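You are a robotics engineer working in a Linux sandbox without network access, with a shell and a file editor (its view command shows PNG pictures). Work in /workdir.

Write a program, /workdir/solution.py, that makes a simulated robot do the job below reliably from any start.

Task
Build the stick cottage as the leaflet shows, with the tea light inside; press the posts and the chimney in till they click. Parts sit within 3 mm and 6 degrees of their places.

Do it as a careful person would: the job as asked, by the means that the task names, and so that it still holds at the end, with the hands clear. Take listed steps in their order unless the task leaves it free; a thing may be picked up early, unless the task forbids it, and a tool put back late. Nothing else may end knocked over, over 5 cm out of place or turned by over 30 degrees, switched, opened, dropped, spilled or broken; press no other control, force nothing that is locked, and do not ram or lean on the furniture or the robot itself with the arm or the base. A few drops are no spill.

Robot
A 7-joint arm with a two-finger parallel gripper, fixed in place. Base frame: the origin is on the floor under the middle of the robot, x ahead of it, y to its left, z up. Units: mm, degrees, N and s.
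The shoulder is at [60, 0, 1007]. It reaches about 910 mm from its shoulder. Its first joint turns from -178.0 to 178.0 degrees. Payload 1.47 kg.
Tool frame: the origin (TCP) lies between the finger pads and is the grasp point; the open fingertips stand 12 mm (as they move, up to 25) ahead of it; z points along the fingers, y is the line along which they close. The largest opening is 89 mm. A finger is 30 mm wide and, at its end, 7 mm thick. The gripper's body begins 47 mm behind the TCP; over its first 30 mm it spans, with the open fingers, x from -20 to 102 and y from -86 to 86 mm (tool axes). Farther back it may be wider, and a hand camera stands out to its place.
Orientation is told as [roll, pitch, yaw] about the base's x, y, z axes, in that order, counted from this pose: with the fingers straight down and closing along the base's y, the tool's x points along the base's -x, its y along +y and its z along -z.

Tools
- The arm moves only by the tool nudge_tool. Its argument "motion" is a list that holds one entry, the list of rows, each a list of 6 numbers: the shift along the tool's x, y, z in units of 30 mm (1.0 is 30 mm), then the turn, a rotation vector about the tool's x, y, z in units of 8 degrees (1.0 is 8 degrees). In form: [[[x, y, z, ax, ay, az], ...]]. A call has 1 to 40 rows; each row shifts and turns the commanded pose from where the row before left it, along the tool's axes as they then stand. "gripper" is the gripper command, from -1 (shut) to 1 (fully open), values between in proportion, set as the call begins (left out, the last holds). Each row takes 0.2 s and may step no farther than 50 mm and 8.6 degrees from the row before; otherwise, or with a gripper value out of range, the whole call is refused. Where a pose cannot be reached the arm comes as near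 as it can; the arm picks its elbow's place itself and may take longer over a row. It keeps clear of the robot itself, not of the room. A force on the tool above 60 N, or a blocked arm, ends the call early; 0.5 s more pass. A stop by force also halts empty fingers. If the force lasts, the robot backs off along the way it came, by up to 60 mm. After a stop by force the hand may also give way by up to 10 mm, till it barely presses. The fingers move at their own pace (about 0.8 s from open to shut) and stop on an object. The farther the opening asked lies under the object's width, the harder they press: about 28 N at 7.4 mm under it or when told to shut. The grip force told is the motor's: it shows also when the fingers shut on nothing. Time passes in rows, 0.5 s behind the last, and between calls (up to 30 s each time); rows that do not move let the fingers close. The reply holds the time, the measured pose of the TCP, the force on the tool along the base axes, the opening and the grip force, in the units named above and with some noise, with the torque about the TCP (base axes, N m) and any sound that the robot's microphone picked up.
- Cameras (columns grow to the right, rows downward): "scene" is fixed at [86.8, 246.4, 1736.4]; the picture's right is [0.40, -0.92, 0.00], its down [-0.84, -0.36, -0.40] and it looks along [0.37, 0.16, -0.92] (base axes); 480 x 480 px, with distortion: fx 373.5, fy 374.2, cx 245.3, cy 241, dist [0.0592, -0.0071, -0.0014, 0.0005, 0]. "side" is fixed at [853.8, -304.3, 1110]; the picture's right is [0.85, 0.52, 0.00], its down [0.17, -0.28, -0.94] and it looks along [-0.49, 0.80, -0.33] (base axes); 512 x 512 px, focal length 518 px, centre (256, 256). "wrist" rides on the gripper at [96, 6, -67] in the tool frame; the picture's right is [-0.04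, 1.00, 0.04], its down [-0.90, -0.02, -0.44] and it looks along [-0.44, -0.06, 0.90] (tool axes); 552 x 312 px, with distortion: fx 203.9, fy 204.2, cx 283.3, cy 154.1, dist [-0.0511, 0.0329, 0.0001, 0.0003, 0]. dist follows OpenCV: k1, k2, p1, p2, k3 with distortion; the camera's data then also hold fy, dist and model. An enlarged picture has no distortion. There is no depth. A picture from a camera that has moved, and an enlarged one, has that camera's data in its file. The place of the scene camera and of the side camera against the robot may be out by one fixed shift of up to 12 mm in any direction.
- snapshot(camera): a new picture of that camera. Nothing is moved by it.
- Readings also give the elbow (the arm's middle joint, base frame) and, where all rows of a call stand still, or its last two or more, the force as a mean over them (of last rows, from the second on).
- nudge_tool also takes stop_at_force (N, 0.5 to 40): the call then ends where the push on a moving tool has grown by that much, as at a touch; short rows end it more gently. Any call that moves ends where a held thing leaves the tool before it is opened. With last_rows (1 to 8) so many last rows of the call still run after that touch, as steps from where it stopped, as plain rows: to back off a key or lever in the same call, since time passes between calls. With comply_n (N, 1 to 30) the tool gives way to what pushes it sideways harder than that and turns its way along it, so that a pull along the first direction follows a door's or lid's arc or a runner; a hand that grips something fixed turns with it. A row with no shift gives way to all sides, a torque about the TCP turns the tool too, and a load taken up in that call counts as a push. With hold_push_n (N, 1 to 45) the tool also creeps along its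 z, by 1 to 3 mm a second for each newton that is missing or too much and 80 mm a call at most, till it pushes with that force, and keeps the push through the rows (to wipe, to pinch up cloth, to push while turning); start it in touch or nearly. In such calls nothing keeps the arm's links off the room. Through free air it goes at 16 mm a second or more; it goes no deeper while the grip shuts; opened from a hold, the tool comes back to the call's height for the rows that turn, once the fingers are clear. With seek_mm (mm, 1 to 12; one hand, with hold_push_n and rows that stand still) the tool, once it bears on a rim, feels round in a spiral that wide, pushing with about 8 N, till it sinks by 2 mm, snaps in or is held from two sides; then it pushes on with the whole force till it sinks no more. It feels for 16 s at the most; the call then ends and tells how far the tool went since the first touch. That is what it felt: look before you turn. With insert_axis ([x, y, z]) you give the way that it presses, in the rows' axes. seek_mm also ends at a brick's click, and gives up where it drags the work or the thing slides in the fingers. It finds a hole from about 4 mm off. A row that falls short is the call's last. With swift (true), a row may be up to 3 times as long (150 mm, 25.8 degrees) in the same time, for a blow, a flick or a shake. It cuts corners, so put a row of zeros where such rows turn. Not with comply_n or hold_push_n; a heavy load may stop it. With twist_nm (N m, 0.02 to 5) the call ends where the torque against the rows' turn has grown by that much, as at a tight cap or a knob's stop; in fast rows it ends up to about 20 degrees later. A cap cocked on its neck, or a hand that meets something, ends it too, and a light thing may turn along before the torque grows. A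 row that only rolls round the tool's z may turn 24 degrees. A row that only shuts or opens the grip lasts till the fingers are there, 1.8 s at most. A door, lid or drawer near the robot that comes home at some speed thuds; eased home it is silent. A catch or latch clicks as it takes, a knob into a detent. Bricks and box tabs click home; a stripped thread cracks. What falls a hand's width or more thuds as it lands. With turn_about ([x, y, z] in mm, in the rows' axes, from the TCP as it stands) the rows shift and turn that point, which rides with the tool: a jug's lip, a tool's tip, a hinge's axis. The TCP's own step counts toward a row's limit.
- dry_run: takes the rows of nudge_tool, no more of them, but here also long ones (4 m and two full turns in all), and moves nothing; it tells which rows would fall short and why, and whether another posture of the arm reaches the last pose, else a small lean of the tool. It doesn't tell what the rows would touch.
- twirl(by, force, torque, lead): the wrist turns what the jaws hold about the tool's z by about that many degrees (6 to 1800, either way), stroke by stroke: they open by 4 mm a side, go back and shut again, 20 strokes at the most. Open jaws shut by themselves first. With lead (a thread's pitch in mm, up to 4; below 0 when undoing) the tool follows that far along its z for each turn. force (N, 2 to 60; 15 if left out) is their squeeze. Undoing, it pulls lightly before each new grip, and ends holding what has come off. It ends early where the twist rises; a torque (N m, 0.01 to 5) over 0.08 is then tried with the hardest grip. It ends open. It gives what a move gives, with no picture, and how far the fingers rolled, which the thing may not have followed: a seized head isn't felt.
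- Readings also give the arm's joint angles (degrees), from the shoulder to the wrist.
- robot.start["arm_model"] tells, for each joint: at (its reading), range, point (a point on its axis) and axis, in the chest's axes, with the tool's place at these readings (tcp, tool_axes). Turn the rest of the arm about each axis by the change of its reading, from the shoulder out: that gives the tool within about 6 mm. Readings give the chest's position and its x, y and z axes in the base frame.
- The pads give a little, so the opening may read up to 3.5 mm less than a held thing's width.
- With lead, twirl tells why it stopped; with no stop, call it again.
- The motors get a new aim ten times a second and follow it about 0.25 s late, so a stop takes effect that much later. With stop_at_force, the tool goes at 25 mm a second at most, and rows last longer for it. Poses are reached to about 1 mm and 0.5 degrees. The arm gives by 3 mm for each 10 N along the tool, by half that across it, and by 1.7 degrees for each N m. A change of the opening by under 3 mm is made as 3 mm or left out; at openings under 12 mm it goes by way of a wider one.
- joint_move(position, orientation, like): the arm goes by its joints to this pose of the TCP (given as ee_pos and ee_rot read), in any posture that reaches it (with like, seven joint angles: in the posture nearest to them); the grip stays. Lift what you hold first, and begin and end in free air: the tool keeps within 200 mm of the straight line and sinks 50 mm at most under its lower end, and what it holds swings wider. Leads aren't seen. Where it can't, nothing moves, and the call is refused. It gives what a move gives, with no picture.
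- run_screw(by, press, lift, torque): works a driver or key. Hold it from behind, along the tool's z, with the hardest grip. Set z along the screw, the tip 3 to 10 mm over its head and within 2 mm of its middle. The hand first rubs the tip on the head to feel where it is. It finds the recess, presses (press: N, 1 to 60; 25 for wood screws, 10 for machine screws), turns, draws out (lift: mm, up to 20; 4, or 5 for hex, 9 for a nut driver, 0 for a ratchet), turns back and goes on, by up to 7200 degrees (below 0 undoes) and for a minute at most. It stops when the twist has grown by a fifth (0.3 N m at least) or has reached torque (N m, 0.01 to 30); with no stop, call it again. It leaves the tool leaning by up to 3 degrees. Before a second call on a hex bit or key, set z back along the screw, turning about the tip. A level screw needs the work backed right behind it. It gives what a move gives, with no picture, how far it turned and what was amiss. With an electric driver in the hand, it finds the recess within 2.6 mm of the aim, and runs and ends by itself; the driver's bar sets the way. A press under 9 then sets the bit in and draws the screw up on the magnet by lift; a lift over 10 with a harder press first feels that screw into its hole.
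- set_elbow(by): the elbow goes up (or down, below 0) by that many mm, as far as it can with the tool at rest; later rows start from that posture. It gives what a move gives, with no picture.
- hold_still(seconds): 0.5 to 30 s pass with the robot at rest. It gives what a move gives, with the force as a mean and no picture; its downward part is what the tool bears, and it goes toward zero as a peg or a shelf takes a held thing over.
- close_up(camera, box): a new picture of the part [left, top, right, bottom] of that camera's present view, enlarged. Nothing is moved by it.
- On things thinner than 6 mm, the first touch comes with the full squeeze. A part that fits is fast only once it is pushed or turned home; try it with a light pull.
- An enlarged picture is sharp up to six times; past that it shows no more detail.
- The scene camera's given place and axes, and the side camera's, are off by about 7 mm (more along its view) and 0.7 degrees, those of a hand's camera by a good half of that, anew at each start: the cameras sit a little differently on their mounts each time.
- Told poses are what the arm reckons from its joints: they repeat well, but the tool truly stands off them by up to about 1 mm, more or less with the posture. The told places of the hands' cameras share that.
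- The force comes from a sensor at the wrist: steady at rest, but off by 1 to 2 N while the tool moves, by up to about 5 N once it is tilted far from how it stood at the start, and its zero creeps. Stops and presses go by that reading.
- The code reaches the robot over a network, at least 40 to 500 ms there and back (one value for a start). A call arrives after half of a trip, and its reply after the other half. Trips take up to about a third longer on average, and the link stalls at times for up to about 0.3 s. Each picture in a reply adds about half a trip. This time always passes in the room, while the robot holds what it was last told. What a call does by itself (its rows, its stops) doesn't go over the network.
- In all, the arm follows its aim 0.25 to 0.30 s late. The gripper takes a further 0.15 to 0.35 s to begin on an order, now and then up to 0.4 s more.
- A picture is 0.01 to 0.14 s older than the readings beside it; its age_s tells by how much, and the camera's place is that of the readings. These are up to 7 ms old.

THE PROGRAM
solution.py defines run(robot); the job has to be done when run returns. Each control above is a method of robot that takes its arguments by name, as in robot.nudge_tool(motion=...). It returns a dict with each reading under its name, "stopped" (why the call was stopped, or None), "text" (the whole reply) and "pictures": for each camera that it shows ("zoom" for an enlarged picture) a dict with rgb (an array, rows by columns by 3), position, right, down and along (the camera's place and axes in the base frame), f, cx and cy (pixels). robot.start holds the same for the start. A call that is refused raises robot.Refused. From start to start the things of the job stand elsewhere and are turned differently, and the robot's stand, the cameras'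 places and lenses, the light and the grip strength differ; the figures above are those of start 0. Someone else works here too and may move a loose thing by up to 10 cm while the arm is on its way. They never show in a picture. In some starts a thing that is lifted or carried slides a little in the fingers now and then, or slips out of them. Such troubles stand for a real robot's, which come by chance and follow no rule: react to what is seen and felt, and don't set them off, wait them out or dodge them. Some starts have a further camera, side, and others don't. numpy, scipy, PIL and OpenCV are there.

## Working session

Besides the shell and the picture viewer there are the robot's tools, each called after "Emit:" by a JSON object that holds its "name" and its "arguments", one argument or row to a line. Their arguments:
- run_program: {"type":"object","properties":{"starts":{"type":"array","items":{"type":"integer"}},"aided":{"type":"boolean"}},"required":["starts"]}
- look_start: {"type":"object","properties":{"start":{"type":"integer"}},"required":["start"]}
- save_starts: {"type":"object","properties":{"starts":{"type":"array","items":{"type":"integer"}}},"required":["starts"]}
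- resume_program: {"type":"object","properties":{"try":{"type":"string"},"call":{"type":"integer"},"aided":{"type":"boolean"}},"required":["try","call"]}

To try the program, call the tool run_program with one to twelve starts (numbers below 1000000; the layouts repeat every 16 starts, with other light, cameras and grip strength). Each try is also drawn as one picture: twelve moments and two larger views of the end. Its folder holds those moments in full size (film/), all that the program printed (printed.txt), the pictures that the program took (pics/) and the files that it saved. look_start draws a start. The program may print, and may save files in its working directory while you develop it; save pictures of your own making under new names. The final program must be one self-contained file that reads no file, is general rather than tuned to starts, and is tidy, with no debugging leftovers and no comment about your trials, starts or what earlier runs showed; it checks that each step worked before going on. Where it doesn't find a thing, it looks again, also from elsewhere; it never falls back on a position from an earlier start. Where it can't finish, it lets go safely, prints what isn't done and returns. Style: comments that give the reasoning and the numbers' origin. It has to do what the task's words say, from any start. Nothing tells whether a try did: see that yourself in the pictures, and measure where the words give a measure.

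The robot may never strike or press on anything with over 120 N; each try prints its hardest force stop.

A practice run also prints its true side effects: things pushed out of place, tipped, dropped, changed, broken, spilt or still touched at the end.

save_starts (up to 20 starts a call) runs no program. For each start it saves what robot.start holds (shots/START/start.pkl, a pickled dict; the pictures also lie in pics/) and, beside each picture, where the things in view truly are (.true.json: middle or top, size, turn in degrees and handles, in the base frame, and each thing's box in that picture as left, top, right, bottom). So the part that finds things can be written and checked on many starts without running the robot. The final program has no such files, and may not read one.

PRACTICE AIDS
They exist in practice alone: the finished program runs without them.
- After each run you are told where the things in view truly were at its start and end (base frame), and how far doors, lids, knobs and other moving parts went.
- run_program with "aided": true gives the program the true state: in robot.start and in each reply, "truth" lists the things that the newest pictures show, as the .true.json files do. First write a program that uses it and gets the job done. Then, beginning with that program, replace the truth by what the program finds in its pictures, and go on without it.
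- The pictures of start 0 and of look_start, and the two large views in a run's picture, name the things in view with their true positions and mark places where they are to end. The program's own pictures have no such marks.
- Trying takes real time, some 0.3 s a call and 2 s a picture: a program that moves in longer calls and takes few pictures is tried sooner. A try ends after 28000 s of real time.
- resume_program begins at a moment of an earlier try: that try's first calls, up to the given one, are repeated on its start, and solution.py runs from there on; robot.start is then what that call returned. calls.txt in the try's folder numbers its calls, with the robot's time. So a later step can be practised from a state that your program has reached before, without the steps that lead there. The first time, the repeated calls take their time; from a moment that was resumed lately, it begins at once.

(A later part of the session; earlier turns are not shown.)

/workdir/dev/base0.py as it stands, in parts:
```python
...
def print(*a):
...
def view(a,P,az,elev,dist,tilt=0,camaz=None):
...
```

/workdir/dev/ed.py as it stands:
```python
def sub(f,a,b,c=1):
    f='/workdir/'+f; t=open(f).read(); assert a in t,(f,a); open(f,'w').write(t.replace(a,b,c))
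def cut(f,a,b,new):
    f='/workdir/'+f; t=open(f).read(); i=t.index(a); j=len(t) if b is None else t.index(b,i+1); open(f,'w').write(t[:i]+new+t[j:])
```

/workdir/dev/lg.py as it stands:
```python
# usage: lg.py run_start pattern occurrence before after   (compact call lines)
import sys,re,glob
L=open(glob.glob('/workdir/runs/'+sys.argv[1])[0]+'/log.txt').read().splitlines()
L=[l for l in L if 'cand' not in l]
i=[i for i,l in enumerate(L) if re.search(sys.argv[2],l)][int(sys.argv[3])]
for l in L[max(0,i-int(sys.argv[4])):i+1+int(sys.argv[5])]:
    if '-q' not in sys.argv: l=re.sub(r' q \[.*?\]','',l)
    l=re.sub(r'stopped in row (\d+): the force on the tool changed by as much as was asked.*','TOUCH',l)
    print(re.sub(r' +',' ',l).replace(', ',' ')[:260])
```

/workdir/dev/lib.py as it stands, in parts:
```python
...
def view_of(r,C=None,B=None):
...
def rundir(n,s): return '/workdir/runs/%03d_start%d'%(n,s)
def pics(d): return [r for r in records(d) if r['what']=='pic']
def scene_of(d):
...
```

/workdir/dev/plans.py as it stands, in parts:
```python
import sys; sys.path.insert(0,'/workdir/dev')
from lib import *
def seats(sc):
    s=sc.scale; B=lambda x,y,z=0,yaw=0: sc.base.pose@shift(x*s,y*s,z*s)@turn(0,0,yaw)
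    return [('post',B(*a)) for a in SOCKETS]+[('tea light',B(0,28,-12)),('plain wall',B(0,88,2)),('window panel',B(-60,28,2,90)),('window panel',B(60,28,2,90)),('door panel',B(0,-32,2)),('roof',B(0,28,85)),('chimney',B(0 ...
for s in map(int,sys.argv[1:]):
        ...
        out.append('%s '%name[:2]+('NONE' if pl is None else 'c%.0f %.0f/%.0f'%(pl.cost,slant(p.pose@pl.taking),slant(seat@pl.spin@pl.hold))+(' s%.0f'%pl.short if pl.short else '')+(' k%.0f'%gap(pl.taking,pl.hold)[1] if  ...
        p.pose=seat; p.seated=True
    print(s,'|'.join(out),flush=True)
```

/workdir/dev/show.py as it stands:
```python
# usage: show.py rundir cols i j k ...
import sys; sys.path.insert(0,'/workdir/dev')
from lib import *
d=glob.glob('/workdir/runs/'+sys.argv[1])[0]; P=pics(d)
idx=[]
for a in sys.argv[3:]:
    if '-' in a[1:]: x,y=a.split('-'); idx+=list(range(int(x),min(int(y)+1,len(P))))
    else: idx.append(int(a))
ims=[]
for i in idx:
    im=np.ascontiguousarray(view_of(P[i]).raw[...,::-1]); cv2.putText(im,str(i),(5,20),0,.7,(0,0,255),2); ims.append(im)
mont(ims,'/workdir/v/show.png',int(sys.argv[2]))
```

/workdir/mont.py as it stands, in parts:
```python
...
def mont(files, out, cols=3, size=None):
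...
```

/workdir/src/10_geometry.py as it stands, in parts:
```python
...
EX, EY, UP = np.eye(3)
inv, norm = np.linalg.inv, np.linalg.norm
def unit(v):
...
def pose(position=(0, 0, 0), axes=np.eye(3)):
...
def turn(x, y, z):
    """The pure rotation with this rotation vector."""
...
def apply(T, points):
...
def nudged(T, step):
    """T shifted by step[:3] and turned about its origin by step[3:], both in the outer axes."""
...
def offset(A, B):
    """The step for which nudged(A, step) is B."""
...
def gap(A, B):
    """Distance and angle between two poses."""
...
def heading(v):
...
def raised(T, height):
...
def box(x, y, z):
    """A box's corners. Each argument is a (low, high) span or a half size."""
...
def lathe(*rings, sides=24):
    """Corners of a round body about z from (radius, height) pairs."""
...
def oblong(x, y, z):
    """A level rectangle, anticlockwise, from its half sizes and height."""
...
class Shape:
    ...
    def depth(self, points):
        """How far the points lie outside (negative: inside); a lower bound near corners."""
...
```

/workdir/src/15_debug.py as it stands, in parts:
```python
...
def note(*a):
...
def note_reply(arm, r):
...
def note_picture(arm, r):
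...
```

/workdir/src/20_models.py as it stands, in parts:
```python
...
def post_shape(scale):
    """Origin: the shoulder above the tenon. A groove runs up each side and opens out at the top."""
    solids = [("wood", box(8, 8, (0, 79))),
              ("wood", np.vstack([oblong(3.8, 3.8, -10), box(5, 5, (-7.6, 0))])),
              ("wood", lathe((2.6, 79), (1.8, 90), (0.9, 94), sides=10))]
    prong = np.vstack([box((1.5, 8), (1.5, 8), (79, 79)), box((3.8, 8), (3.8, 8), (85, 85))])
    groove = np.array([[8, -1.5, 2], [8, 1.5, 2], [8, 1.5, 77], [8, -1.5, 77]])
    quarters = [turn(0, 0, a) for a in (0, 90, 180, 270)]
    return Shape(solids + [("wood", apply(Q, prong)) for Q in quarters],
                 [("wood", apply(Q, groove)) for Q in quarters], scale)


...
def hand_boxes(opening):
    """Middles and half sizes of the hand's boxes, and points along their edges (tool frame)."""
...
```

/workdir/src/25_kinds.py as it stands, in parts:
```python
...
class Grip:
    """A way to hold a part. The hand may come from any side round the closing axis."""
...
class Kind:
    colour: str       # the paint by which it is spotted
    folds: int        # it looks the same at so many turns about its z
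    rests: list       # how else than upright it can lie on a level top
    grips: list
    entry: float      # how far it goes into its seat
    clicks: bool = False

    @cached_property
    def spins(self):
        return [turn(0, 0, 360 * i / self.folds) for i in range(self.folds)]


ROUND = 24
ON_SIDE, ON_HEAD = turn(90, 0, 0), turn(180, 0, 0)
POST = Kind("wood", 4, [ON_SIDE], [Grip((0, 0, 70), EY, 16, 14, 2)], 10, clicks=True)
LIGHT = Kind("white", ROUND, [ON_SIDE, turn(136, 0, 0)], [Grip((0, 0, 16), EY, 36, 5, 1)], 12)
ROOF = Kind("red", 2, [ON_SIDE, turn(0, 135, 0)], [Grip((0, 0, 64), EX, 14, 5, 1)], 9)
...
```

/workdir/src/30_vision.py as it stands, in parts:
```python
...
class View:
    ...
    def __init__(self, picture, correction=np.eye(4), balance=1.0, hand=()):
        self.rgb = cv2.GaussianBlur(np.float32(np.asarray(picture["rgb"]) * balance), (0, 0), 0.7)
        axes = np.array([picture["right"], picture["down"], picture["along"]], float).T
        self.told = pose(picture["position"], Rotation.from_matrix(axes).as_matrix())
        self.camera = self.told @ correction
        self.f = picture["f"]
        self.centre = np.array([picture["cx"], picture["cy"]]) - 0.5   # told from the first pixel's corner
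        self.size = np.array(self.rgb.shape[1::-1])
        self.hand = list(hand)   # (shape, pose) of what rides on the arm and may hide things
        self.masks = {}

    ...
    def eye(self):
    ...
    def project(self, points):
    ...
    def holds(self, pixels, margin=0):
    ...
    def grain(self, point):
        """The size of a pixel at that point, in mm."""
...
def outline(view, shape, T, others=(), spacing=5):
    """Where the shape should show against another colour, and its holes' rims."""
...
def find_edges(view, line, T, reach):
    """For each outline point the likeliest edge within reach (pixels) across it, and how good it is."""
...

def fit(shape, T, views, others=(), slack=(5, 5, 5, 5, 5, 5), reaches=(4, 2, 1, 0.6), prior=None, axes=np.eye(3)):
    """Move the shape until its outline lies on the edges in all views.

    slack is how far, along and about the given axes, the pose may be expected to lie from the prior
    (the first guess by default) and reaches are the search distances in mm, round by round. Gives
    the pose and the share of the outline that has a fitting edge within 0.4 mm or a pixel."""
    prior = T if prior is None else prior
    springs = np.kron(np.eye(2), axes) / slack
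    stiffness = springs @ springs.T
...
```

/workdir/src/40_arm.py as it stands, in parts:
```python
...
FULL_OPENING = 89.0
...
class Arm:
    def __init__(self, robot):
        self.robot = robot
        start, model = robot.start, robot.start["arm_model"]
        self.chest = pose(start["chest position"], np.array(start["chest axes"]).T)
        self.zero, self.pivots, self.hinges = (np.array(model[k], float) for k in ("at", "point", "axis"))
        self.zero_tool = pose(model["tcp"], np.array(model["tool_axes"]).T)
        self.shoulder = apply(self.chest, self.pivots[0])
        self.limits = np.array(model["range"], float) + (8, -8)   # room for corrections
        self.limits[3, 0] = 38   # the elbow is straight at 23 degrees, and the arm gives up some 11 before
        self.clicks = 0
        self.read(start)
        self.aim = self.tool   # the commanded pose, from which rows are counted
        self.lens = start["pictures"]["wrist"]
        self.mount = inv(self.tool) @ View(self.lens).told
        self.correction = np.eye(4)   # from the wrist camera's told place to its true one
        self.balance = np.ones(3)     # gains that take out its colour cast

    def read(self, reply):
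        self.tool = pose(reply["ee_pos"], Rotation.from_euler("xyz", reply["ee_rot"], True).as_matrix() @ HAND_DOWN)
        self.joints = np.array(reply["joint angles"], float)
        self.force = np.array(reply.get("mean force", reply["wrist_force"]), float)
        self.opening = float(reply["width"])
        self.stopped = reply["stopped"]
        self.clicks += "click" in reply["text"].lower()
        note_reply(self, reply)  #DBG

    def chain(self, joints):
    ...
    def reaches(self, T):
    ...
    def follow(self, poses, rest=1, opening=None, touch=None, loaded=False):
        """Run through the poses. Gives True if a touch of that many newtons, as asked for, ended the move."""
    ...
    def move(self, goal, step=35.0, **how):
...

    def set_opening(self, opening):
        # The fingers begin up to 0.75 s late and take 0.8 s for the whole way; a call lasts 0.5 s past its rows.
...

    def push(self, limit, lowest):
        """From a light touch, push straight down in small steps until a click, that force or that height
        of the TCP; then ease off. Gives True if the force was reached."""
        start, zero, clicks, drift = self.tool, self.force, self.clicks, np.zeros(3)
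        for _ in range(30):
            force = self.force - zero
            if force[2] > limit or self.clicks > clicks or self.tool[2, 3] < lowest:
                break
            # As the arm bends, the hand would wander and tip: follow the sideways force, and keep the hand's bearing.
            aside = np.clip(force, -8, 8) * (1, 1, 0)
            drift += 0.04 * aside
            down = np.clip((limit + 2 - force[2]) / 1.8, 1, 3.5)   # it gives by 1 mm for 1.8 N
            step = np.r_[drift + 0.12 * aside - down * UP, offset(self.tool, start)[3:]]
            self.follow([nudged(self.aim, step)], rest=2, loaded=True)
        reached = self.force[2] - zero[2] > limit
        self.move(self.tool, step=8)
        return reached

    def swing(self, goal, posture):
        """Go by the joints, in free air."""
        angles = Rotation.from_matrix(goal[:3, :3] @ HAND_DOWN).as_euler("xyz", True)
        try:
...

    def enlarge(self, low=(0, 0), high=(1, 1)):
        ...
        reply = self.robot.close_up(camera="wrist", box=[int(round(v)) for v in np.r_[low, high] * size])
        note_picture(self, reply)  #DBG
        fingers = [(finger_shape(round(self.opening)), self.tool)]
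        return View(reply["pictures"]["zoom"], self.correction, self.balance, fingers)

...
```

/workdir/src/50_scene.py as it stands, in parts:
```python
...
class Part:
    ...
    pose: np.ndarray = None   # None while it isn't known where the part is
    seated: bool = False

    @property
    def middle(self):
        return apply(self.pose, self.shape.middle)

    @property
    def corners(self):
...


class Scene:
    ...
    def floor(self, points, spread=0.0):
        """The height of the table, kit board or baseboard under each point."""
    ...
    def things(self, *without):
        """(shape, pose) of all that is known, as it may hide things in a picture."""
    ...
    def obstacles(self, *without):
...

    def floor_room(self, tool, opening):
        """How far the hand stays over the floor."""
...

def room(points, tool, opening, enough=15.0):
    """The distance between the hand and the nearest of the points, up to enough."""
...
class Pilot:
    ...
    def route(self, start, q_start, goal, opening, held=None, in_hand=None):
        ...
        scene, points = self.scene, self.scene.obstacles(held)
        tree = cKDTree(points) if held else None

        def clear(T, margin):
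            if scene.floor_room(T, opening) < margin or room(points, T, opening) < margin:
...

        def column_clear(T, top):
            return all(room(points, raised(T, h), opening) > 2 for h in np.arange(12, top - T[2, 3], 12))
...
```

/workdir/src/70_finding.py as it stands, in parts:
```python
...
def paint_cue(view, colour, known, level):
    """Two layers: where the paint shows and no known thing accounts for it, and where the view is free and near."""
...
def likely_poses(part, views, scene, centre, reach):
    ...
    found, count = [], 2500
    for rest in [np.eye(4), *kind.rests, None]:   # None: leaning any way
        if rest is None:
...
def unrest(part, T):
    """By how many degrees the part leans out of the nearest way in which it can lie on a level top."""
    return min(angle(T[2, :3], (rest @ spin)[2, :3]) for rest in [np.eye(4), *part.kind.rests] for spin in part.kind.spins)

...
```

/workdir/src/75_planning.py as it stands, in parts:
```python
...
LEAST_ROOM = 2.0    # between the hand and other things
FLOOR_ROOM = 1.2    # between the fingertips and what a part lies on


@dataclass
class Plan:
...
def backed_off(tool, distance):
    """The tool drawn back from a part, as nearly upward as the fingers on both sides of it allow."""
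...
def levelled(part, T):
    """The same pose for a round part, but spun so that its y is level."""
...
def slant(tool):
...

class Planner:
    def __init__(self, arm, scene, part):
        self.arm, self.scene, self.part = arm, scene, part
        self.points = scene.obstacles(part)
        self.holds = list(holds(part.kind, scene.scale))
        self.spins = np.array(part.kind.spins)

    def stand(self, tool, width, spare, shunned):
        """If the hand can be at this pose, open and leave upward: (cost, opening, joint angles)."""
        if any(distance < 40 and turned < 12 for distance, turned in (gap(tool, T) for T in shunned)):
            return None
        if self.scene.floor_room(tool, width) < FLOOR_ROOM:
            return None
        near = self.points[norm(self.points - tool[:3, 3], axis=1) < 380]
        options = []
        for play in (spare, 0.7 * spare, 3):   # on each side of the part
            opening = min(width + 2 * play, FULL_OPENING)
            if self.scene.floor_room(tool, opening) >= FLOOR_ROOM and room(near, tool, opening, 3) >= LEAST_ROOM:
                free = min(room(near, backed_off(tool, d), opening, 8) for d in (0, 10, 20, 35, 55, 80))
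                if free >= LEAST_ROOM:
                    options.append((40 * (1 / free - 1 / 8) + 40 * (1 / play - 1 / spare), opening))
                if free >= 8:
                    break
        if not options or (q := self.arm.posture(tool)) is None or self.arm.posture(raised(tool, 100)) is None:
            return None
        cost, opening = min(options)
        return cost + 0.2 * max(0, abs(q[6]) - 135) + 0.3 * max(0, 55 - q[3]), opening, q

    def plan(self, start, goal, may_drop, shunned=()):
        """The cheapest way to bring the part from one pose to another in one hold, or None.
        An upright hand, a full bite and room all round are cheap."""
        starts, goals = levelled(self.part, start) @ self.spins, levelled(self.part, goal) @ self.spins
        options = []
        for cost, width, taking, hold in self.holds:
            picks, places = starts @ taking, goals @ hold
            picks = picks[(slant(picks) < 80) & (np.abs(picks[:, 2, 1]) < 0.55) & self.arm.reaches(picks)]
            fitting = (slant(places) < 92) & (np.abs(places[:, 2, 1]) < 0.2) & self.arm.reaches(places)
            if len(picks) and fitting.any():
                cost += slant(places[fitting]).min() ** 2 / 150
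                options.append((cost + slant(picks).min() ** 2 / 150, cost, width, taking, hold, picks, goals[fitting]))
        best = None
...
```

View /workdir/v/show.png

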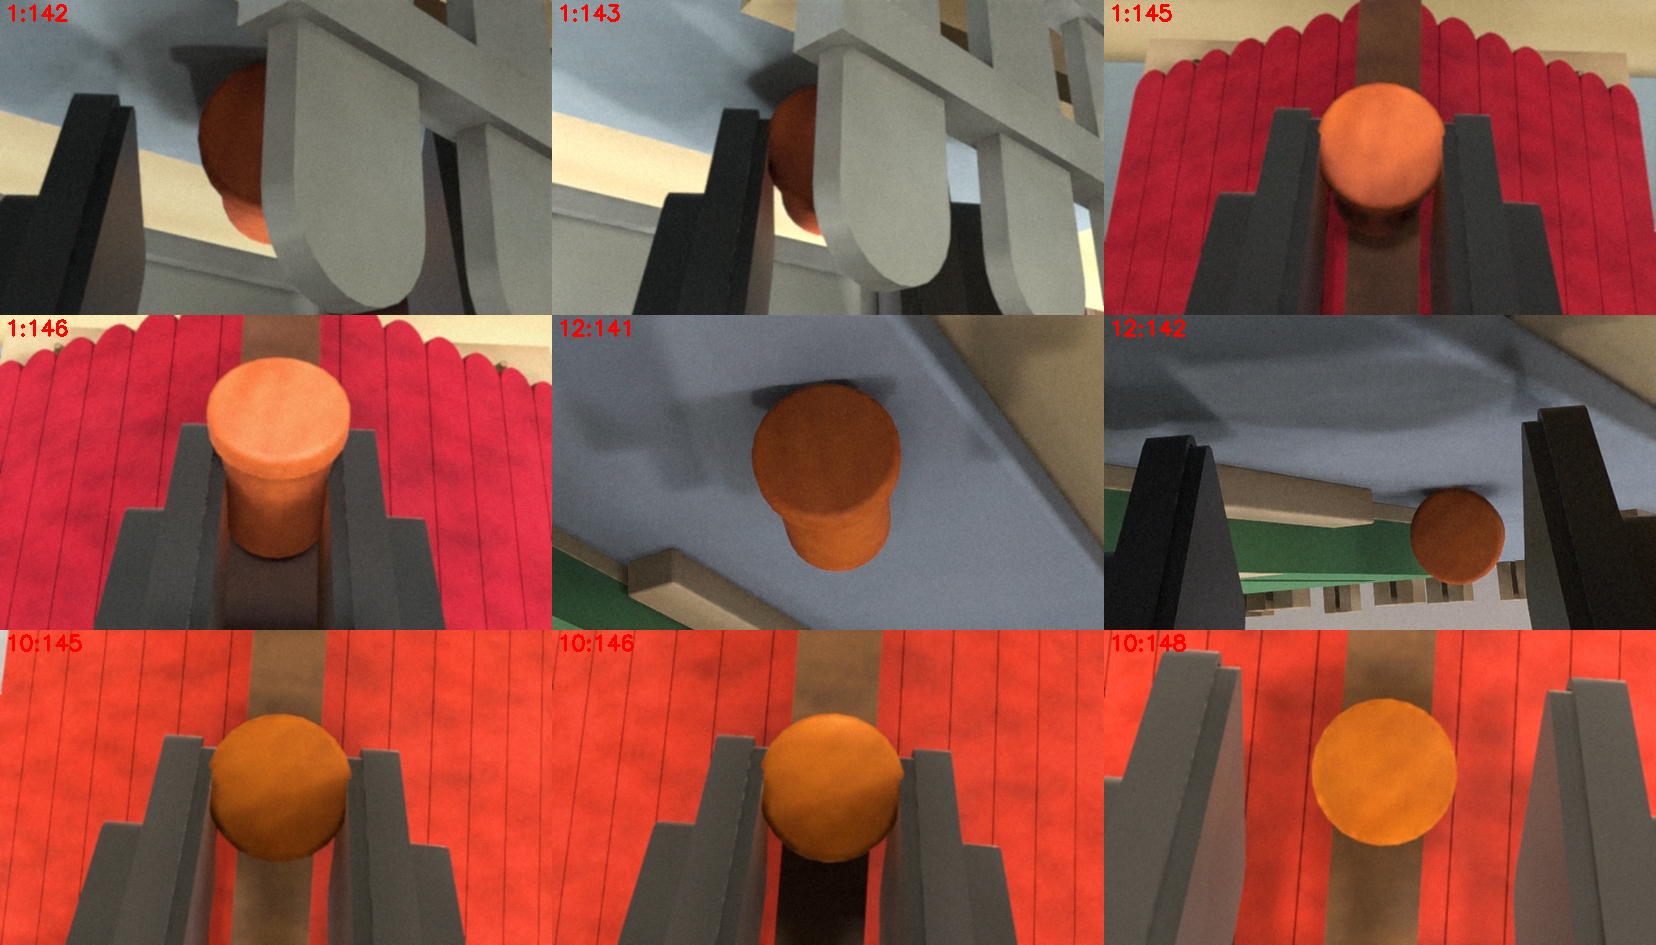

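```bash
cd /workdir && cat > /tmp/a.py <<'E'
import sys; sys.path.insert(0,'/workdir/dev')
from lib import *
d=rundir(10,3); P=pics(d); sc=scene_of(d); ims=[]
print(P[20]['B'])
for c in ([335,-408,752],[386,-477,757]):
  print(apply(inv(sc.kit),c))
  for i in range(13,62):
    v=view_of(P[i]); p=v.project(np.array(c,float))
    if v.holds(p):
        im=np.clip(v.rgb,0,255).astype(np.uint8)[...,::-1]; m=(paint_cue(v,'white',[],sc.levels[1])[...,0]*255).astype(np.uint8)
        a=cv2.getRectSubPix(np.ascontiguousarray(im),(160,130),tuple(p)); b=cv2.cvtColor(cv2.getRectSubPix(m,(160,130),tuple(p)),8); cv2.putText(a,str(i),(3,15),0,.5,(0,0,255)); ims.append(np.vstack([a,b]))
mont(ims,'/workdir/v/show.png',6)
E
python3 /tmp/a.py; grep -v 'pic\|cand' runs/010_start3/log.txt | sed -n 19,42p | cut -c1-250
```

```text
[0.91 1.   1.04]
[ 295.82 -135.7    17.37]
[351.87 -70.74  22.38]
calibration [ 1.2   0.59  2.7   0.    0.01 -0.31 -1.57  3.37 -1.63  0.48  0.06  0.26 -0.  ] scale 0.9528 mad 0.07
      .44 t66/54 [644.7, 58.5, 976.6] [0.0, -7.2, 129.1] F [ 0.2  0.  -0. ] w 88.70 q [-4, 27, 11, 79, 1, 78, 55]  
      .50 t71/59 [519.3, 67.3, 976.3] [0.0, -7.4, 44.0] F [ 0.1 -0.2  0. ] w 88.70 q [0, -5, 5, 123, 6, 56, 139]  
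      .56 t76/64 [426.5, 225.2, 926.1] [-28.1, 38.4, 96.5] F [0.  0.3 0.5] w 88.70 q [19, -1, 32, 133, -51, 65, 156]  
      .62 t81/70 [547.7, 282.3, 954.4] [30.2, 12.6, -175.7] F [-0.1  0.   0. ] w 88.70 q [16, 29, 33, 87, -45, 86, 58]  
      .68 t87/75 [479.2, -227.6, 974.9] [0.0, -7.3, 96.9] F [-0.1 -0.1 -0. ] w 88.70 q [-31, 4, 0, 109, 6, 70, 49]  
      .74 t93/81 [376.7, -153.2, 976.1] [-0.2, -6.9, 11.8] F [-0.2 -0.1 -0.2] w 88.70 q [-40, -28, 11, 142, 11, 60, 132]  
      .80 t98/87 [383.2, 29.3, 926.9] [-28.6, 38.1, 63.8] F [0.1 0.2 0.3] w 88.70 q [-24, -29, 54, 150, -25, 59, 146]  
      .86 t104/93 [515.6, 14.0, 953.9] [30.0, 12.4, 151.8] F [ 0.  -0.2 -0.2] w 88.70 q [-18, 8, 36, 112, -34, 78, 62]  
      .92 t109/99 [411.6, -528.1, 977.8] [-0.1, -6.9, 66.3] F [-0.2 -0.4 -0.2] w 88.70 q [-60, 38, 2, 59, 4, 85, 55]  
      .98 t115/105 [359.0, -412.1, 976.5] [-0.1, -7.2, -18.5] F [ 0.  -0.3 -0.1] w 88.70 q [-50, 2, -5, 113, 5, 57, 140]  
      .104 t120/111 [457.5, -258.0, 926.3] [-28.2, 38.3, 33.2] F [0.3 0.  0.1] w 88.70 q [-26, 5, 12, 125, -54, 64, 154]  
      .110 t126/116 [563.1, -339.4, 954.0] [30.1, 12.5, 121.8] F [ 0.1 -0.1 -0.2] w 88.70 q [-34, 35, 18, 75, -40, 85, 51]  
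spotted roof 0.83 [ 590.76 -469.32  768.08]
spotted plain wall 0.87 [676.98  13.29 771.56]
spotted window panel 0.79 [574.65  36.61 771.64]
spotted window panel 0.79 [708.51 152.95 771.44]
spotted door panel 0.76 [590.22 183.52 772.  ]
spotted chimney 0.86 [ 330.86 -485.43  742.62]
spotted tea light 0.39 [ 372.77 -469.28  749.05]
spotted post 0.84 [458.45   0.01 783.89]
spotted post 0.79 [472.59  81.05 785.43]
spotted post 0.81 [498.39 196.21 785.96]
spotted post 0.78 [485.43 138.47 785.91]
```

View /workdir/v/show.png

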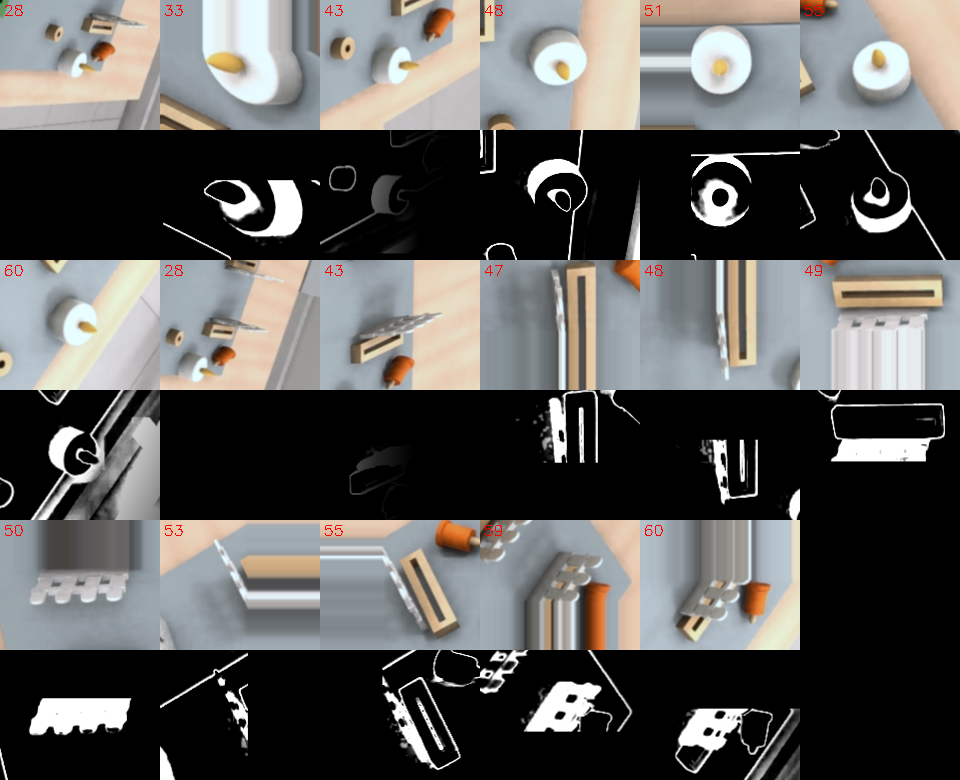

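```bash
cd /workdir && for k in 5 6; do python3 dev/lg.py 010_start10 '^touch' $k 3 27 | grep '^ \.' | awk '{printf "%s %s %s F%s %s %s %s|", $3,$4,$5,$10,$11,$12,$13} END{print "\n"}' | sed 's/ w//g'; done; python3 dev/lg.py 010_start1 '^touch' 6 3 27 | grep '^ \.' | awk '{printf "%s %s %s F%s %s %s %s|", $3,$4,$5,$10,$11,$12,$13} END{print "\n"}'| sed 's/ w//g'; python3 dev/lg.py 010_start10 '^STEP plain' 0 0 20 | grep pic | tr '\n' ' '; python3 dev/show.py 010_start10 3 65 89 97 98 105 106 113 137 153
```

```text
[507.8 361.5 933.6] F[-0.1 -0.1 -0.4]|[507.8 361.5 907.9] F[-0.8 0.6 -0.7]|[507.6 361.2 904.2] F[-0.8 1. 0.1]|[508.2 362.1 901.4] F[-1.5 1.2 0.5]|[507.9 361.8 897.3] F[-1.1 0.8 0.4]|[507.8 361.8 893.8] F[-0.4 0.4 -0. ]|[507.7 361.5 890.2] F[ 0. 0.3 -0.3]|[507.7 361.6 886.7] F[-0.3 0.4 -0.2]|[508.2 362.2 883.3] F[-0.8 0.4 -0.2]|[507.8 362.2 880.0] F[-0.8 0.7 -0.7]|[507.8 361.3 876.1] F[-0.7 0.6 0. ]|[507.9 361.6 873.0] F[0. 0.9 0.1]|[508.4 362.0 868.7] F[-1.3 0.6 -0.5]|[508.0 361.9 866.2] F[-1.8 -0.2 0.6]|[508.0 361.8 862.4] F[-1.4 -0. 0. ]|[507.9 361.6 859.4] F[-1.8 1.5 0.8]|[507.7 361.9 855.2] F[-0.9 1.2 0.2]|[508.1 361.8 851.9] F[-0.6 0.9 -0.5]|[507.7 362.0 848.0] F[-0.6 0.8 -0.2]|[507.8 361.7 845.4] F[-0.5 0.3 0.3]|[508.1 362.1 845.3] F[-2. -1.2 6.4]|[507.9 362.5 844.8] F[-3.2 -0.9 9.1]|[507.9 362.4 844.8] F[-3.4 -1.3 10.6]|[507.7 362.3 844.8] F[-0.3 -0.2 0.3]|[507.7 362.2 844.9] F[-0.1 0.2 -0.2]|

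[424.2 364.1 934.1] F[-0.1 0.3 -0.5]|[423.9 363.4 914.0] F[-0.9 -0.8 0. ]|[423.8 363.3 910.7] F[-0.7 -0.7 0. ]|[424.1 364.3 906.9] F[-2. -1.4 0.7]|[423.4 363.4 903.3] F[-2. -1. 0.6]|[423.5 363.7 899.8] F[-0.7 0. -0.3]|[423.5 363.8 896.4] F[-0.4 -0.5 -0.2]|[423.5 363.7 893.1] F[-0.3 -0.2 0. ]|[423.7 364.2 889.0] F[ 0.2 -0.1 -0.2]|[423.7 363.9 885.8] F[ 0.1 -0.3 -0.4]|[424.0 364.1 882.9] F[-1.8 -2.9 1.8]|[423.6 363.8 878.7] F[-2. -1.1 0.6]|[423.3 364.1 875.8] F[-1.6 -1.8 1.4]|[423.3 363.6 871.9] F[-1. -0.8 0.2]|[423.6 363.4 868.9] F[ 0.7 -0.1 -0.1]|[423.6 363.5 864.6] F[ 0.5 0.2 -0.5]|[423.6 363.9 861.6] F[-1.7 -1.4 0.8]|[424.0 363.5 857.2] F[-1.7 -1.2 0.5]|[423.8 363.9 854.8] F[-1.8 -1.4 0.8]|[423.5 363.9 850.4] F[-0.6 0.1 -0.5]|[423.4 363.7 847.4] F[-0.5 0.2 -0. ]|[423.5 364.1 845.3] F[-1.3 -1.9 2.6]|[423.8 363.9 845.3] F[-3.1 -3.6 9.2]|[423.7 364.0 845.2] F[-4.3 -4.4 11.1]|[423.7 363.8 845.3] F[-0.1 -2.1 1. ]|[423.5 364.7 845.2] F[ 0. -0.2 -0.1]|

[428.9 414.4 919.9] F[0.1 0.4 0.5]|[428.2 413.8 904.8] F[ 0.1 -0.1 0.3]|[428.3 413.9 901.8] F[-1.2 -0.9 0.5]|[428.1 413.7 899.0] F[-2.3 -1.5 1.4]|[428.1 413.7 894.3] F[-0.2 -0.1 0.6]|[428.0 413.7 890.8] F[0.2 0.4 0.4]|[428.2 414.4 887.2] F[0.3 0.5 0.6]|[428.2 414.0 883.9] F[ 0.4 -0. 0.3]|[428.2 413.8 880.5] F[0.4 0.2 0.3]|[427.9 413.9 876.3] F[0.3 0.5 0.5]|[427.9 413.9 873.4] F[0.2 0.4 0.6]|[427.7 414.0 869.9] F[0.6 0.3 0.8]|[428.1 413.9 866.2] F[0.6 0.1 0.7]|[427.8 414.4 862.7] F[0.8 0. 0.4]|[427.8 414.3 859.7] F[0.4 0. 0.3]|[427.8 414.2 855.6] F[0.8 0.2 0.2]|[427.8 414.2 852.7] F[0.4 0.2 0.4]|[427.7 414.1 848.8] F[0.4 0.2 0.6]|[427.9 414.0 845.6] F[0.6 0.1 0.4]|[427.7 414.7 841.4] F[-0.6 -1.2 0.6]|[427.9 414.5 838.8] F[-0.5 -1.7 1.2]|[427.6 414.3 835.3] F[ 0.3 -0.5 1.8]|[427.5 414.6 835.2] F[-1.9 -2.8 7.8]|[427.5 414.6 835.2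] F[-2. -2.5 2.6]|[427.4 414.5 835.2] F[0.5 0.1 0.6]|

 pic 101  pic 102  pic 103  pic 104  pic 105 
```

View /workdir/v/show.png

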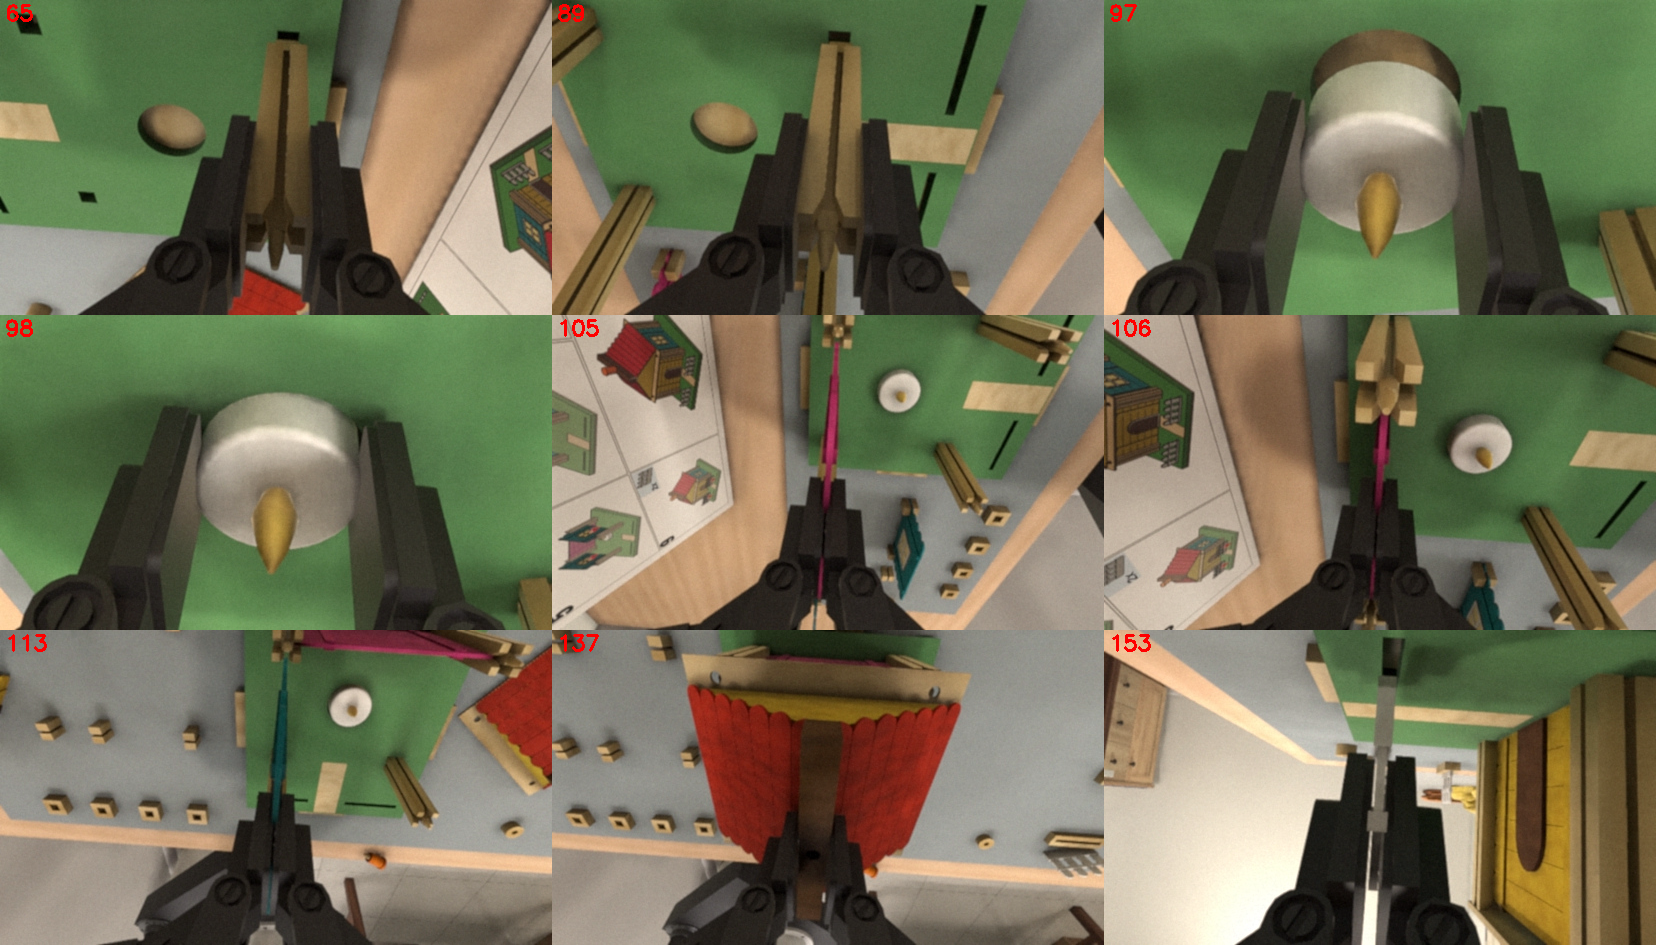

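```bash
cd /workdir && python3 - <<'E'
import sys; sys.path.insert(0,'dev')
from ed import *
# vision
sub('src/30_vision.py','''        self.rgb = cv2.GaussianBlur(np.float32(np.asarray(picture["rgb"]) * balance), (0, 0), 0.7)
''','''        rgb = np.minimum(np.asarray(picture["rgb"]) * balance, 255 * np.min(balance))   # burnt-out white stays white
        self.rgb = cv2.GaussianBlur(np.float32(rgb), (0, 0), 0.7)
''')
sub('src/30_vision.py','def fit(shape','''def belied(view, shape, T, others):
    """Whether the view should show the shape at that pose and doesn't."""
    line = outline(view, shape, T, others)
    if len(line.points) < 20:
        return False
    quality = find_edges(view, line, T, max(2.5, 1 / view.grain(apply(T, shape.middle))))[1]
    note('   shown', float(np.mean(quality > 0.3)))  #DBG
    return np.mean(quality > 0.3) < 0.3


def fit(shape''')
# models
sub('src/20_models.py','''    solids = [("wood", box(8, 8, (0, 79))),
              ("wood", np.vstack([oblong(3.8, 3.8, -10), box(5, 5, (-7.6, 0))])),
              ("wood", lathe((2.6, 79), (1.8, 90), (0.9, 94), sides=10))]
    prong = np.vstack([box((1.5, 8), (1.5, 8), (79, 79)), box((3.8, 8), (3.8, 8), (85, 85))])
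    groove = np.array([[8, -1.5, 2], [8, 1.5, 2], [8, 1.5, 77], [8, -1.5, 77]])''','''    solids = [("wood", box(8, 8, (0, 78))),
              ("wood", np.vstack([oblong(3.8, 3.8, -11), box(5, 5, (-8.6, 0))])),
              ("wood", lathe((2.6, 78), (1.8, 89), (0.9, 93), sides=10))]
    prong = np.vstack([box((1.5, 8), (1.5, 8), (78, 78)), box((3.8, 8), (3.8, 8), (84, 84))])
    groove = np.array([[8, -1.5, 1], [8, 1.5, 1], [8, 1.5, 76], [8, -1.5, 76]])''')
sub('src/25_kinds.py','[Grip((0, 0, 70), EY, 16, 14, 2)], 10','[Grip((0, 0, 70), EY, 16, 14, 2)], 11')
sub('src/25_kinds.py','[Grip((0, 0, 16), EY, 36, 5, 1)], 12)','[Grip((0, 0, 16), EY, 36, 6, 1)], 8)')
# arm
sub('src/40_arm.py','''        self.clicks += "click" in reply["text"].lower()
        note_reply(self, reply)  #DBG
''','''        self.listen(reply)
        note_reply(self, reply)  #DBG

    def listen(self, reply):
        self.clicks += any(sound in str(reply.get("heard")) for sound in ("snap", "click"))
''')
sub('src/40_arm.py','''        note_picture(self, reply)  #DBG
''','''        self.listen(reply)
        note_picture(self, reply)  #DBG
''')
cut('src/40_arm.py','    def push(','    def swing','''    def push(self, limit, lowest):
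        """From a light touch, push straight down in small steps until a click, that force or that height
        of the TCP; then ease off. Gives True if the force was reached."""
        start, zero, clicks, drift = self.tool, self.free_force, self.clicks, np.zeros(3)
        outward = unit((start[:3, 3] - self.shoulder) * (1, 1, 0))
        for _ in range(25):
            force = self.force - zero
            if force[2] > limit or self.clicks > clicks or self.tool[2, 3] < lowest:
                break
            # The arm gives by 1 mm for 1.8 N, and as it bends the hand tips and wanders outward by a quarter
            # of that, which drags the kit along. So lean against that, and follow what sideways force is left.
            aside = np.clip(force, -8, 8) * (1, 1, 0)
            drift += 0.03 * aside
            down = np.clip((limit + 1 - force[2]) / 1.8, 1, 3.5 if force[2] > 2 else 2)
            step = drift + 0.15 * aside - down * (UP + 0.2 * outward * (force[2] > 2))
            self.follow([nudged(self.aim, np.r_[step, offset(self.tool, start)[3:]])], rest=2, loaded=True)
        reached = self.force[2] - zero[2] > limit
        self.move(self.tool, step=8)
        return reached

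''')
sub('src/40_arm.py','''        self.aim = self.tool   # the commanded pose, from which rows are counted
''','''        self.aim = self.tool   # the commanded pose, from which rows are counted
        self.free_force = self.force   # the last reading with the hand touching nothing
''')
sub('src/40_arm.py','''    def set_opening(''','''    def poise(self, goal):
        """Come to rest at a pose near by in free air, to some tenths of a millimetre."""
        for _ in range(3):
            self.move(goal, step=8, rest=2)
            distance, turned = gap(goal, self.tool)
            if distance < 0.6 and turned < 0.4:
                break
        self.free_force = self.force

    def set_opening(''')
# scene
sub('src/50_scene.py','''    seated: bool = False
''','''    seated: bool = False
    clicked: bool = False
    last_seen: np.ndarray = None

    def lose(self):
        self.last_seen, self.pose = self.pose, None
''')
sub('src/50_scene.py','''    def floor_room(''','''    def ceiling(self, *without):
        """The height that no loose part exceeds, wherever someone may have put it since it was seen."""
        loose = [p for p in self.parts if not p.seated and p not in without]
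        return self.levels[1] + max((np.ptp(p.shape.corners[:, 2]) for p in loose), default=0)

    def floor_room(''')
cut('src/50_scene.py','        def clear(T, margin):','        def column_clear','''        distance, turned = gap(start, raised(goal, start[2, 3] - goal[2, 3]))
        ceiling = scene.ceiling(held) + 4 if distance > 25 or turned > 15 else -np.inf

        def clear(T, margin):
            hand = apply(T, hand_boxes(round(opening))[2])
            if hand[:, 2].min() < ceiling or scene.floor_room(T, opening) < margin or room(points, T, opening) < margin:
                return False
            if not held:
                return True
            skin = apply(T @ in_hand, held.shape.skin[::3])
            return (np.min(skin[:, 2] - np.maximum(scene.floor(skin, spread=margin) + 0.6 * margin, ceiling)) > 0
                    and tree.query(skin, distance_upper_bound=margin)[0].min() > 0.8 * margin)

''')
sub('src/50_scene.py','''        tree = cKDTree(points) if held else None

''','''        tree = cKDTree(points) if held else None
''')
# planner
cut('src/75_planning.py','class Planner:',None,'''class Planner:
    def __init__(self, arm, scene, part, shunned=()):
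        self.arm, self.scene, self.part = arm, scene, part
        self.shunned = shunned   # tool poses that have been tried in vain
        self.points = scene.obstacles(part)
        self.holds = list(holds(part.kind, scene.scale))
        self.spins = np.array(part.kind.spins)
        self.berths, self.postures = {}, {}

    def berth(self, tool, width, spare):
        """If the hand has room at this pose to open and to leave upward: (cost, opening)."""
        if (key := (tool.round(1).tobytes(), spare)) in self.berths:
            return self.berths[key]
        near = self.points[np.all(np.abs(self.points - tool[:3, 3] + 110 * tool[:3, 2]) < 230, axis=1)]
        options = []
        if not any(distance < 25 and turned < 12 for distance, turned in (gap(tool, T) for T in self.shunned)):
            for play in (3, 0.7 * spare, spare):   # on each side of the part
                opening = min(width + 2 * play, FULL_OPENING)
                if (min(self.scene.floor_room(tool, w) for w in (width, opening)) < FLOOR_ROOM
                        or room(near, tool, opening, 3) < LEAST_ROOM):
                    break
                free = min(room(near, backed_off(tool, d), opening, 8) for d in (0, 10, 20, 35, 55, 80))
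                if free < LEAST_ROOM:
                    break
                options.append((40 * (1 / free - 1 / 8) + 40 * (1 / play - 1 / spare), opening))
        return self.berths.setdefault(key, min(options, default=None))

    def posture(self, tool):
        """Joint angles for this pose if the arm can also lift from there, or None."""
        if (key := tool.round(1).tobytes()) not in self.postures:
            lifts = self.arm.posture(raised(tool, 100)) is not None
            self.postures[key] = self.arm.posture(tool) if lifts else None
        return self.postures[key]

    def plan(self, start, goal, may_drop, dearest=np.inf):
        """The cheapest way to bring the part from one pose to another in one hold, or None.
        An upright hand, a full bite, room all round and joints far from their ends are cheap."""
        starts, goals = levelled(self.part, start) @ self.spins, levelled(self.part, goal) @ self.spins
        options = []
        for cost, width, taking, hold in self.holds:
            picks, places = starts @ taking, goals @ hold
            picks = picks[(slant(picks) < 80) & (np.abs(picks[:, 2, 1]) < 0.55) & self.arm.reaches(picks)]
            fitting = (slant(places) < 92) & (np.abs(places[:, 2, 1]) < 0.2) & self.arm.reaches(places)
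            if len(picks) and fitting.any():
                cost += slant(places[fitting]).min() ** 2 / 150
                options.append((cost + slant(picks).min() ** 2 / 150, cost, width, taking, hold, picks, goals[fitting]))
        best, drops = None, [short for short in (0, 1.5, 3, 6, 12, 24, 48) if short <= may_drop]
        for least, cost, width, taking, hold, picks, ends in sorted(options, key=lambda option: option[0]):
            if least > dearest - 2:
                break
            takes = [(T, *berth) for T in picks if (berth := self.berth(T, width, 9))]
            if not takes or room(self.part.shape.skin, hold, width + 6, 2) < 1:   # the part itself may be in the way
                continue
            puts = []
            for end in ends:
                for short in drops:
                    if berth := self.berth(raised(end @ hold, short), width, 5):
                        puts.append((end, short, *berth))
                        break
            for (T, take_cost, approach), (end, short, put_cost, release) in itertools.product(takes, puts):
                total = cost + slant(T) ** 2 / 150 + take_cost + put_cost + 3 * np.sqrt(short)
                if total > dearest or (q := self.posture(T)) is None or (p := self.posture(end @ hold)) is None:
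                    continue
                total += strain(q) + strain(p) + np.abs(q - p).max() / 60
                if total < dearest:
                    spun, dearest = inv(start) @ T @ inv(taking), total
                    best = Plan(spun @ taking, spun @ hold, approach, width, inv(goal) @ end @ inv(spun), short, release, total)
        return best

    def free_spots(self, count=2):
        """Level places at an easy reach with the most room round them."""
        scene, reach = self.scene, self.part.shape.radius + 8
        x, y = (a.ravel() for a in np.meshgrid(np.arange(-420, 421, 15.0), np.arange(-120, 121, 15.0)))
        spots = apply(scene.kit, np.c_[x, y, 0 * x])
        spots = spots[(scene.floor(spots, reach) == scene.levels[1]) & (scene.floor(spots, -reach) == scene.levels[1])]
        tall = self.points[self.points[:, 2] > scene.levels[1] + 22]
        free, airy = (cKDTree(points[:, :2]).query(spots[:, :2])[0] for points in (self.points, tall))
        merit = np.minimum(free, reach + 20) + 0.4 * np.minimum(airy, 150) - 0.1 * np.abs(norm(spots - self.arm.shoulder, axis=1) - 600)
        merit[free < reach] = -np.inf
        while count and merit.size and merit.max() > -np.inf:
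            yield (best := spots[merit.argmax()])
            merit[norm(spots - best, axis=1) < 120], count = -np.inf, count - 1

    def waystations(self):
        """Poses in which the part can be put down safely: in a free holder, or lying on the kit board."""
        scene, part = self.scene, self.part
        for place in part.kind.holders:
            T = scene.kit @ pose(np.array(place) * scene.scale)
            neighbours = [apply(P, shape.skin) for shape, P in scene.things(scene.base, scene.holders, part)]
            if all(part.shape.depth(apply(inv(T), points)).min() > 4 for points in neighbours):
                yield T
        for at, rest, yaw in itertools.product(self.free_spots(), part.kind.steady, (0, 45, -45, 90, -90, 135, -135, 180)):
            T = turn(0, 0, heading(at - self.arm.shoulder) - 90 + yaw) @ rest @ pose(-part.shape.middle)
            yield pose(at - UP * apply(T, part.shape.hull)[:, 2].min()) @ T

    def detour(self, start, goal, may_drop):
        """Where no one hold will do: a place to put the part down and take it anew, and the plan to get there."""
        best, dearest = None, 130.0
        for station in self.waystations():
            there = self.plan(start, station, 3, dearest - 5)
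            onward = there and self.plan(station, goal, may_drop, min(dearest - there.cost, EASY))
            if onward:
                best, dearest = (station, there), there.cost + onward.cost
                if dearest < EASY:
                    break
        return best


''')
sub('src/75_planning.py','''FLOOR_ROOM = 1.2    # between the fingertips and what a part lies on
''','''FLOOR_ROOM = 1.2    # between the fingertips and what a part lies on
EASY = 55.0         # the cost up to which a plan needs no second thought; standing a part up costs about 35
''')
sub('src/25_kinds.py','''    grips: list
''','''    steady: list      # the ways in which it may be put down there
    holders: list     # its places in the kit board's holders
    grips: list
''')
cut('src/25_kinds.py','ON_SIDE, ON_HEAD =',None,'''UPRIGHT, ON_SIDE, ON_HEAD = np.eye(4), turn(90, 0, 0), turn(180, 0, 0)
POST = Kind("wood", 4, [ON_SIDE], [ON_SIDE], [(x, -115, 13) for x in (-160, -222, -284, -346)],
            [Grip((0, 0, 70), EY, 16, 14, 2)], 11, clicks=True)
LIGHT = Kind("white", ROUND, [ON_SIDE, turn(136, 0, 0)], [UPRIGHT, ON_SIDE], [], [Grip((0, 0, 16), EY, 36, 6, 1)], 8)
ROOF = Kind("red", 2, [ON_SIDE, turn(0, 135, 0)], [UPRIGHT], [], [Grip((0, 0, 64), EX, 14, 5, 1)], 9)
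CHIMNEY = Kind("orange", ROUND, [turn(85, 0, 0), ON_HEAD], [turn(85, 0, 0)], [],
               [Grip((0, 0, 21), EY, 19, 12, 2)], 9, clicks=True)
FENCE = Kind("white", 2, [ON_SIDE], [ON_SIDE], [(365, y, 0) for y in (-90, 10)],
             [Grip((0, 0, 33), EY, 4, 8, 2, askew=12), Grip((0, 0, 32), EX, 60, 8, 0.5, cost=30)], 12)


def panel_kind(colour):
    # Between the battens and over the window and door, the faces are flat.
    return Kind(colour, 2, [ON_SIDE], [], [(x, y, 0) for x in (-200, -350) for y in (0, 110)],
                [Grip((0, 0, 71), EY, 2.4, 10, 4, askew=24)], 84)


''')
sub('src/70_finding.py','for rest in [np.eye(4), *kind.rests, None]','for rest in [UPRIGHT, *kind.rests, None]')
sub('src/70_finding.py','for rest in [np.eye(4), *part.kind.rests]','for rest in [UPRIGHT, *part.kind.rests]')
sub('dev/plans.py',"B(0,28,-12)),('plain wall',B(0,88,2)),('window panel',B(-60,28,2,90)),('window panel',B(60,28,2,90)),('door panel',B(0,-32,2)),('roof',B(0,28,85)),('chimney',B(0,28,156))","B(0,28,-8)),('plain wall',B(0,88)),('window panel',B(-60,28,0,90)),('window panel',B(60,28,0,90)),('door panel',B(0,-32)),('roof',B(0,28,83.5)),('chimney',B(0,28,154))")
sub('dev/plans.py',"        p.pose=seat;","""        if pl is None:
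            t0=time.time(); dt=Planner(arm,sc,p).detour(p.pose,seat,p.kind.entry-6); out.append('DETOUR %s %.0fs'%(dt and (apply(inv(sc.kit),dt[0][:3,3]).round(),round(dt[1].cost)),time.time()-t0))
        p.pose=seat;""")
E
export OMP_NUM_THREADS=1 OPENBLAS_NUM_THREADS=1; (python3 dev/plans.py 0 2 5 10 > /tmp/a.txt 2>&1 &  python3 dev/plans.py 9 11 6 1 > /tmp/b.txt 2>&1; wait); cat /tmp/a.txt /tmp/b.txt | sed 's/po c[0-2] 0\/0|//g'
```

```text
Traceback (most recent call last):
  File "/workdir/dev/plans.py", line 14, in <module>
    pl=Planner(arm,sc,p).plan(p.pose,seat,p.kind.entry-6)
  File "/workdir/src/75_planning.py", line 118, in plan
    total += strain(q) + strain(p) + np.abs(q - p).max() / 60
             ^^^^^^
NameError: name 'strain' is not defined
Traceback (most recent call last):
  File "/workdir/dev/plans.py", line 14, in <module>
    pl=Planner(arm,sc,p).plan(p.pose,seat,p.kind.entry-6)
  File "/workdir/src/75_planning.py", line 118, in plan
    total += strain(q) + strain(p) + np.abs(q - p).max() / 60
             ^^^^^^
NameError: name 'strain' is not defined
```

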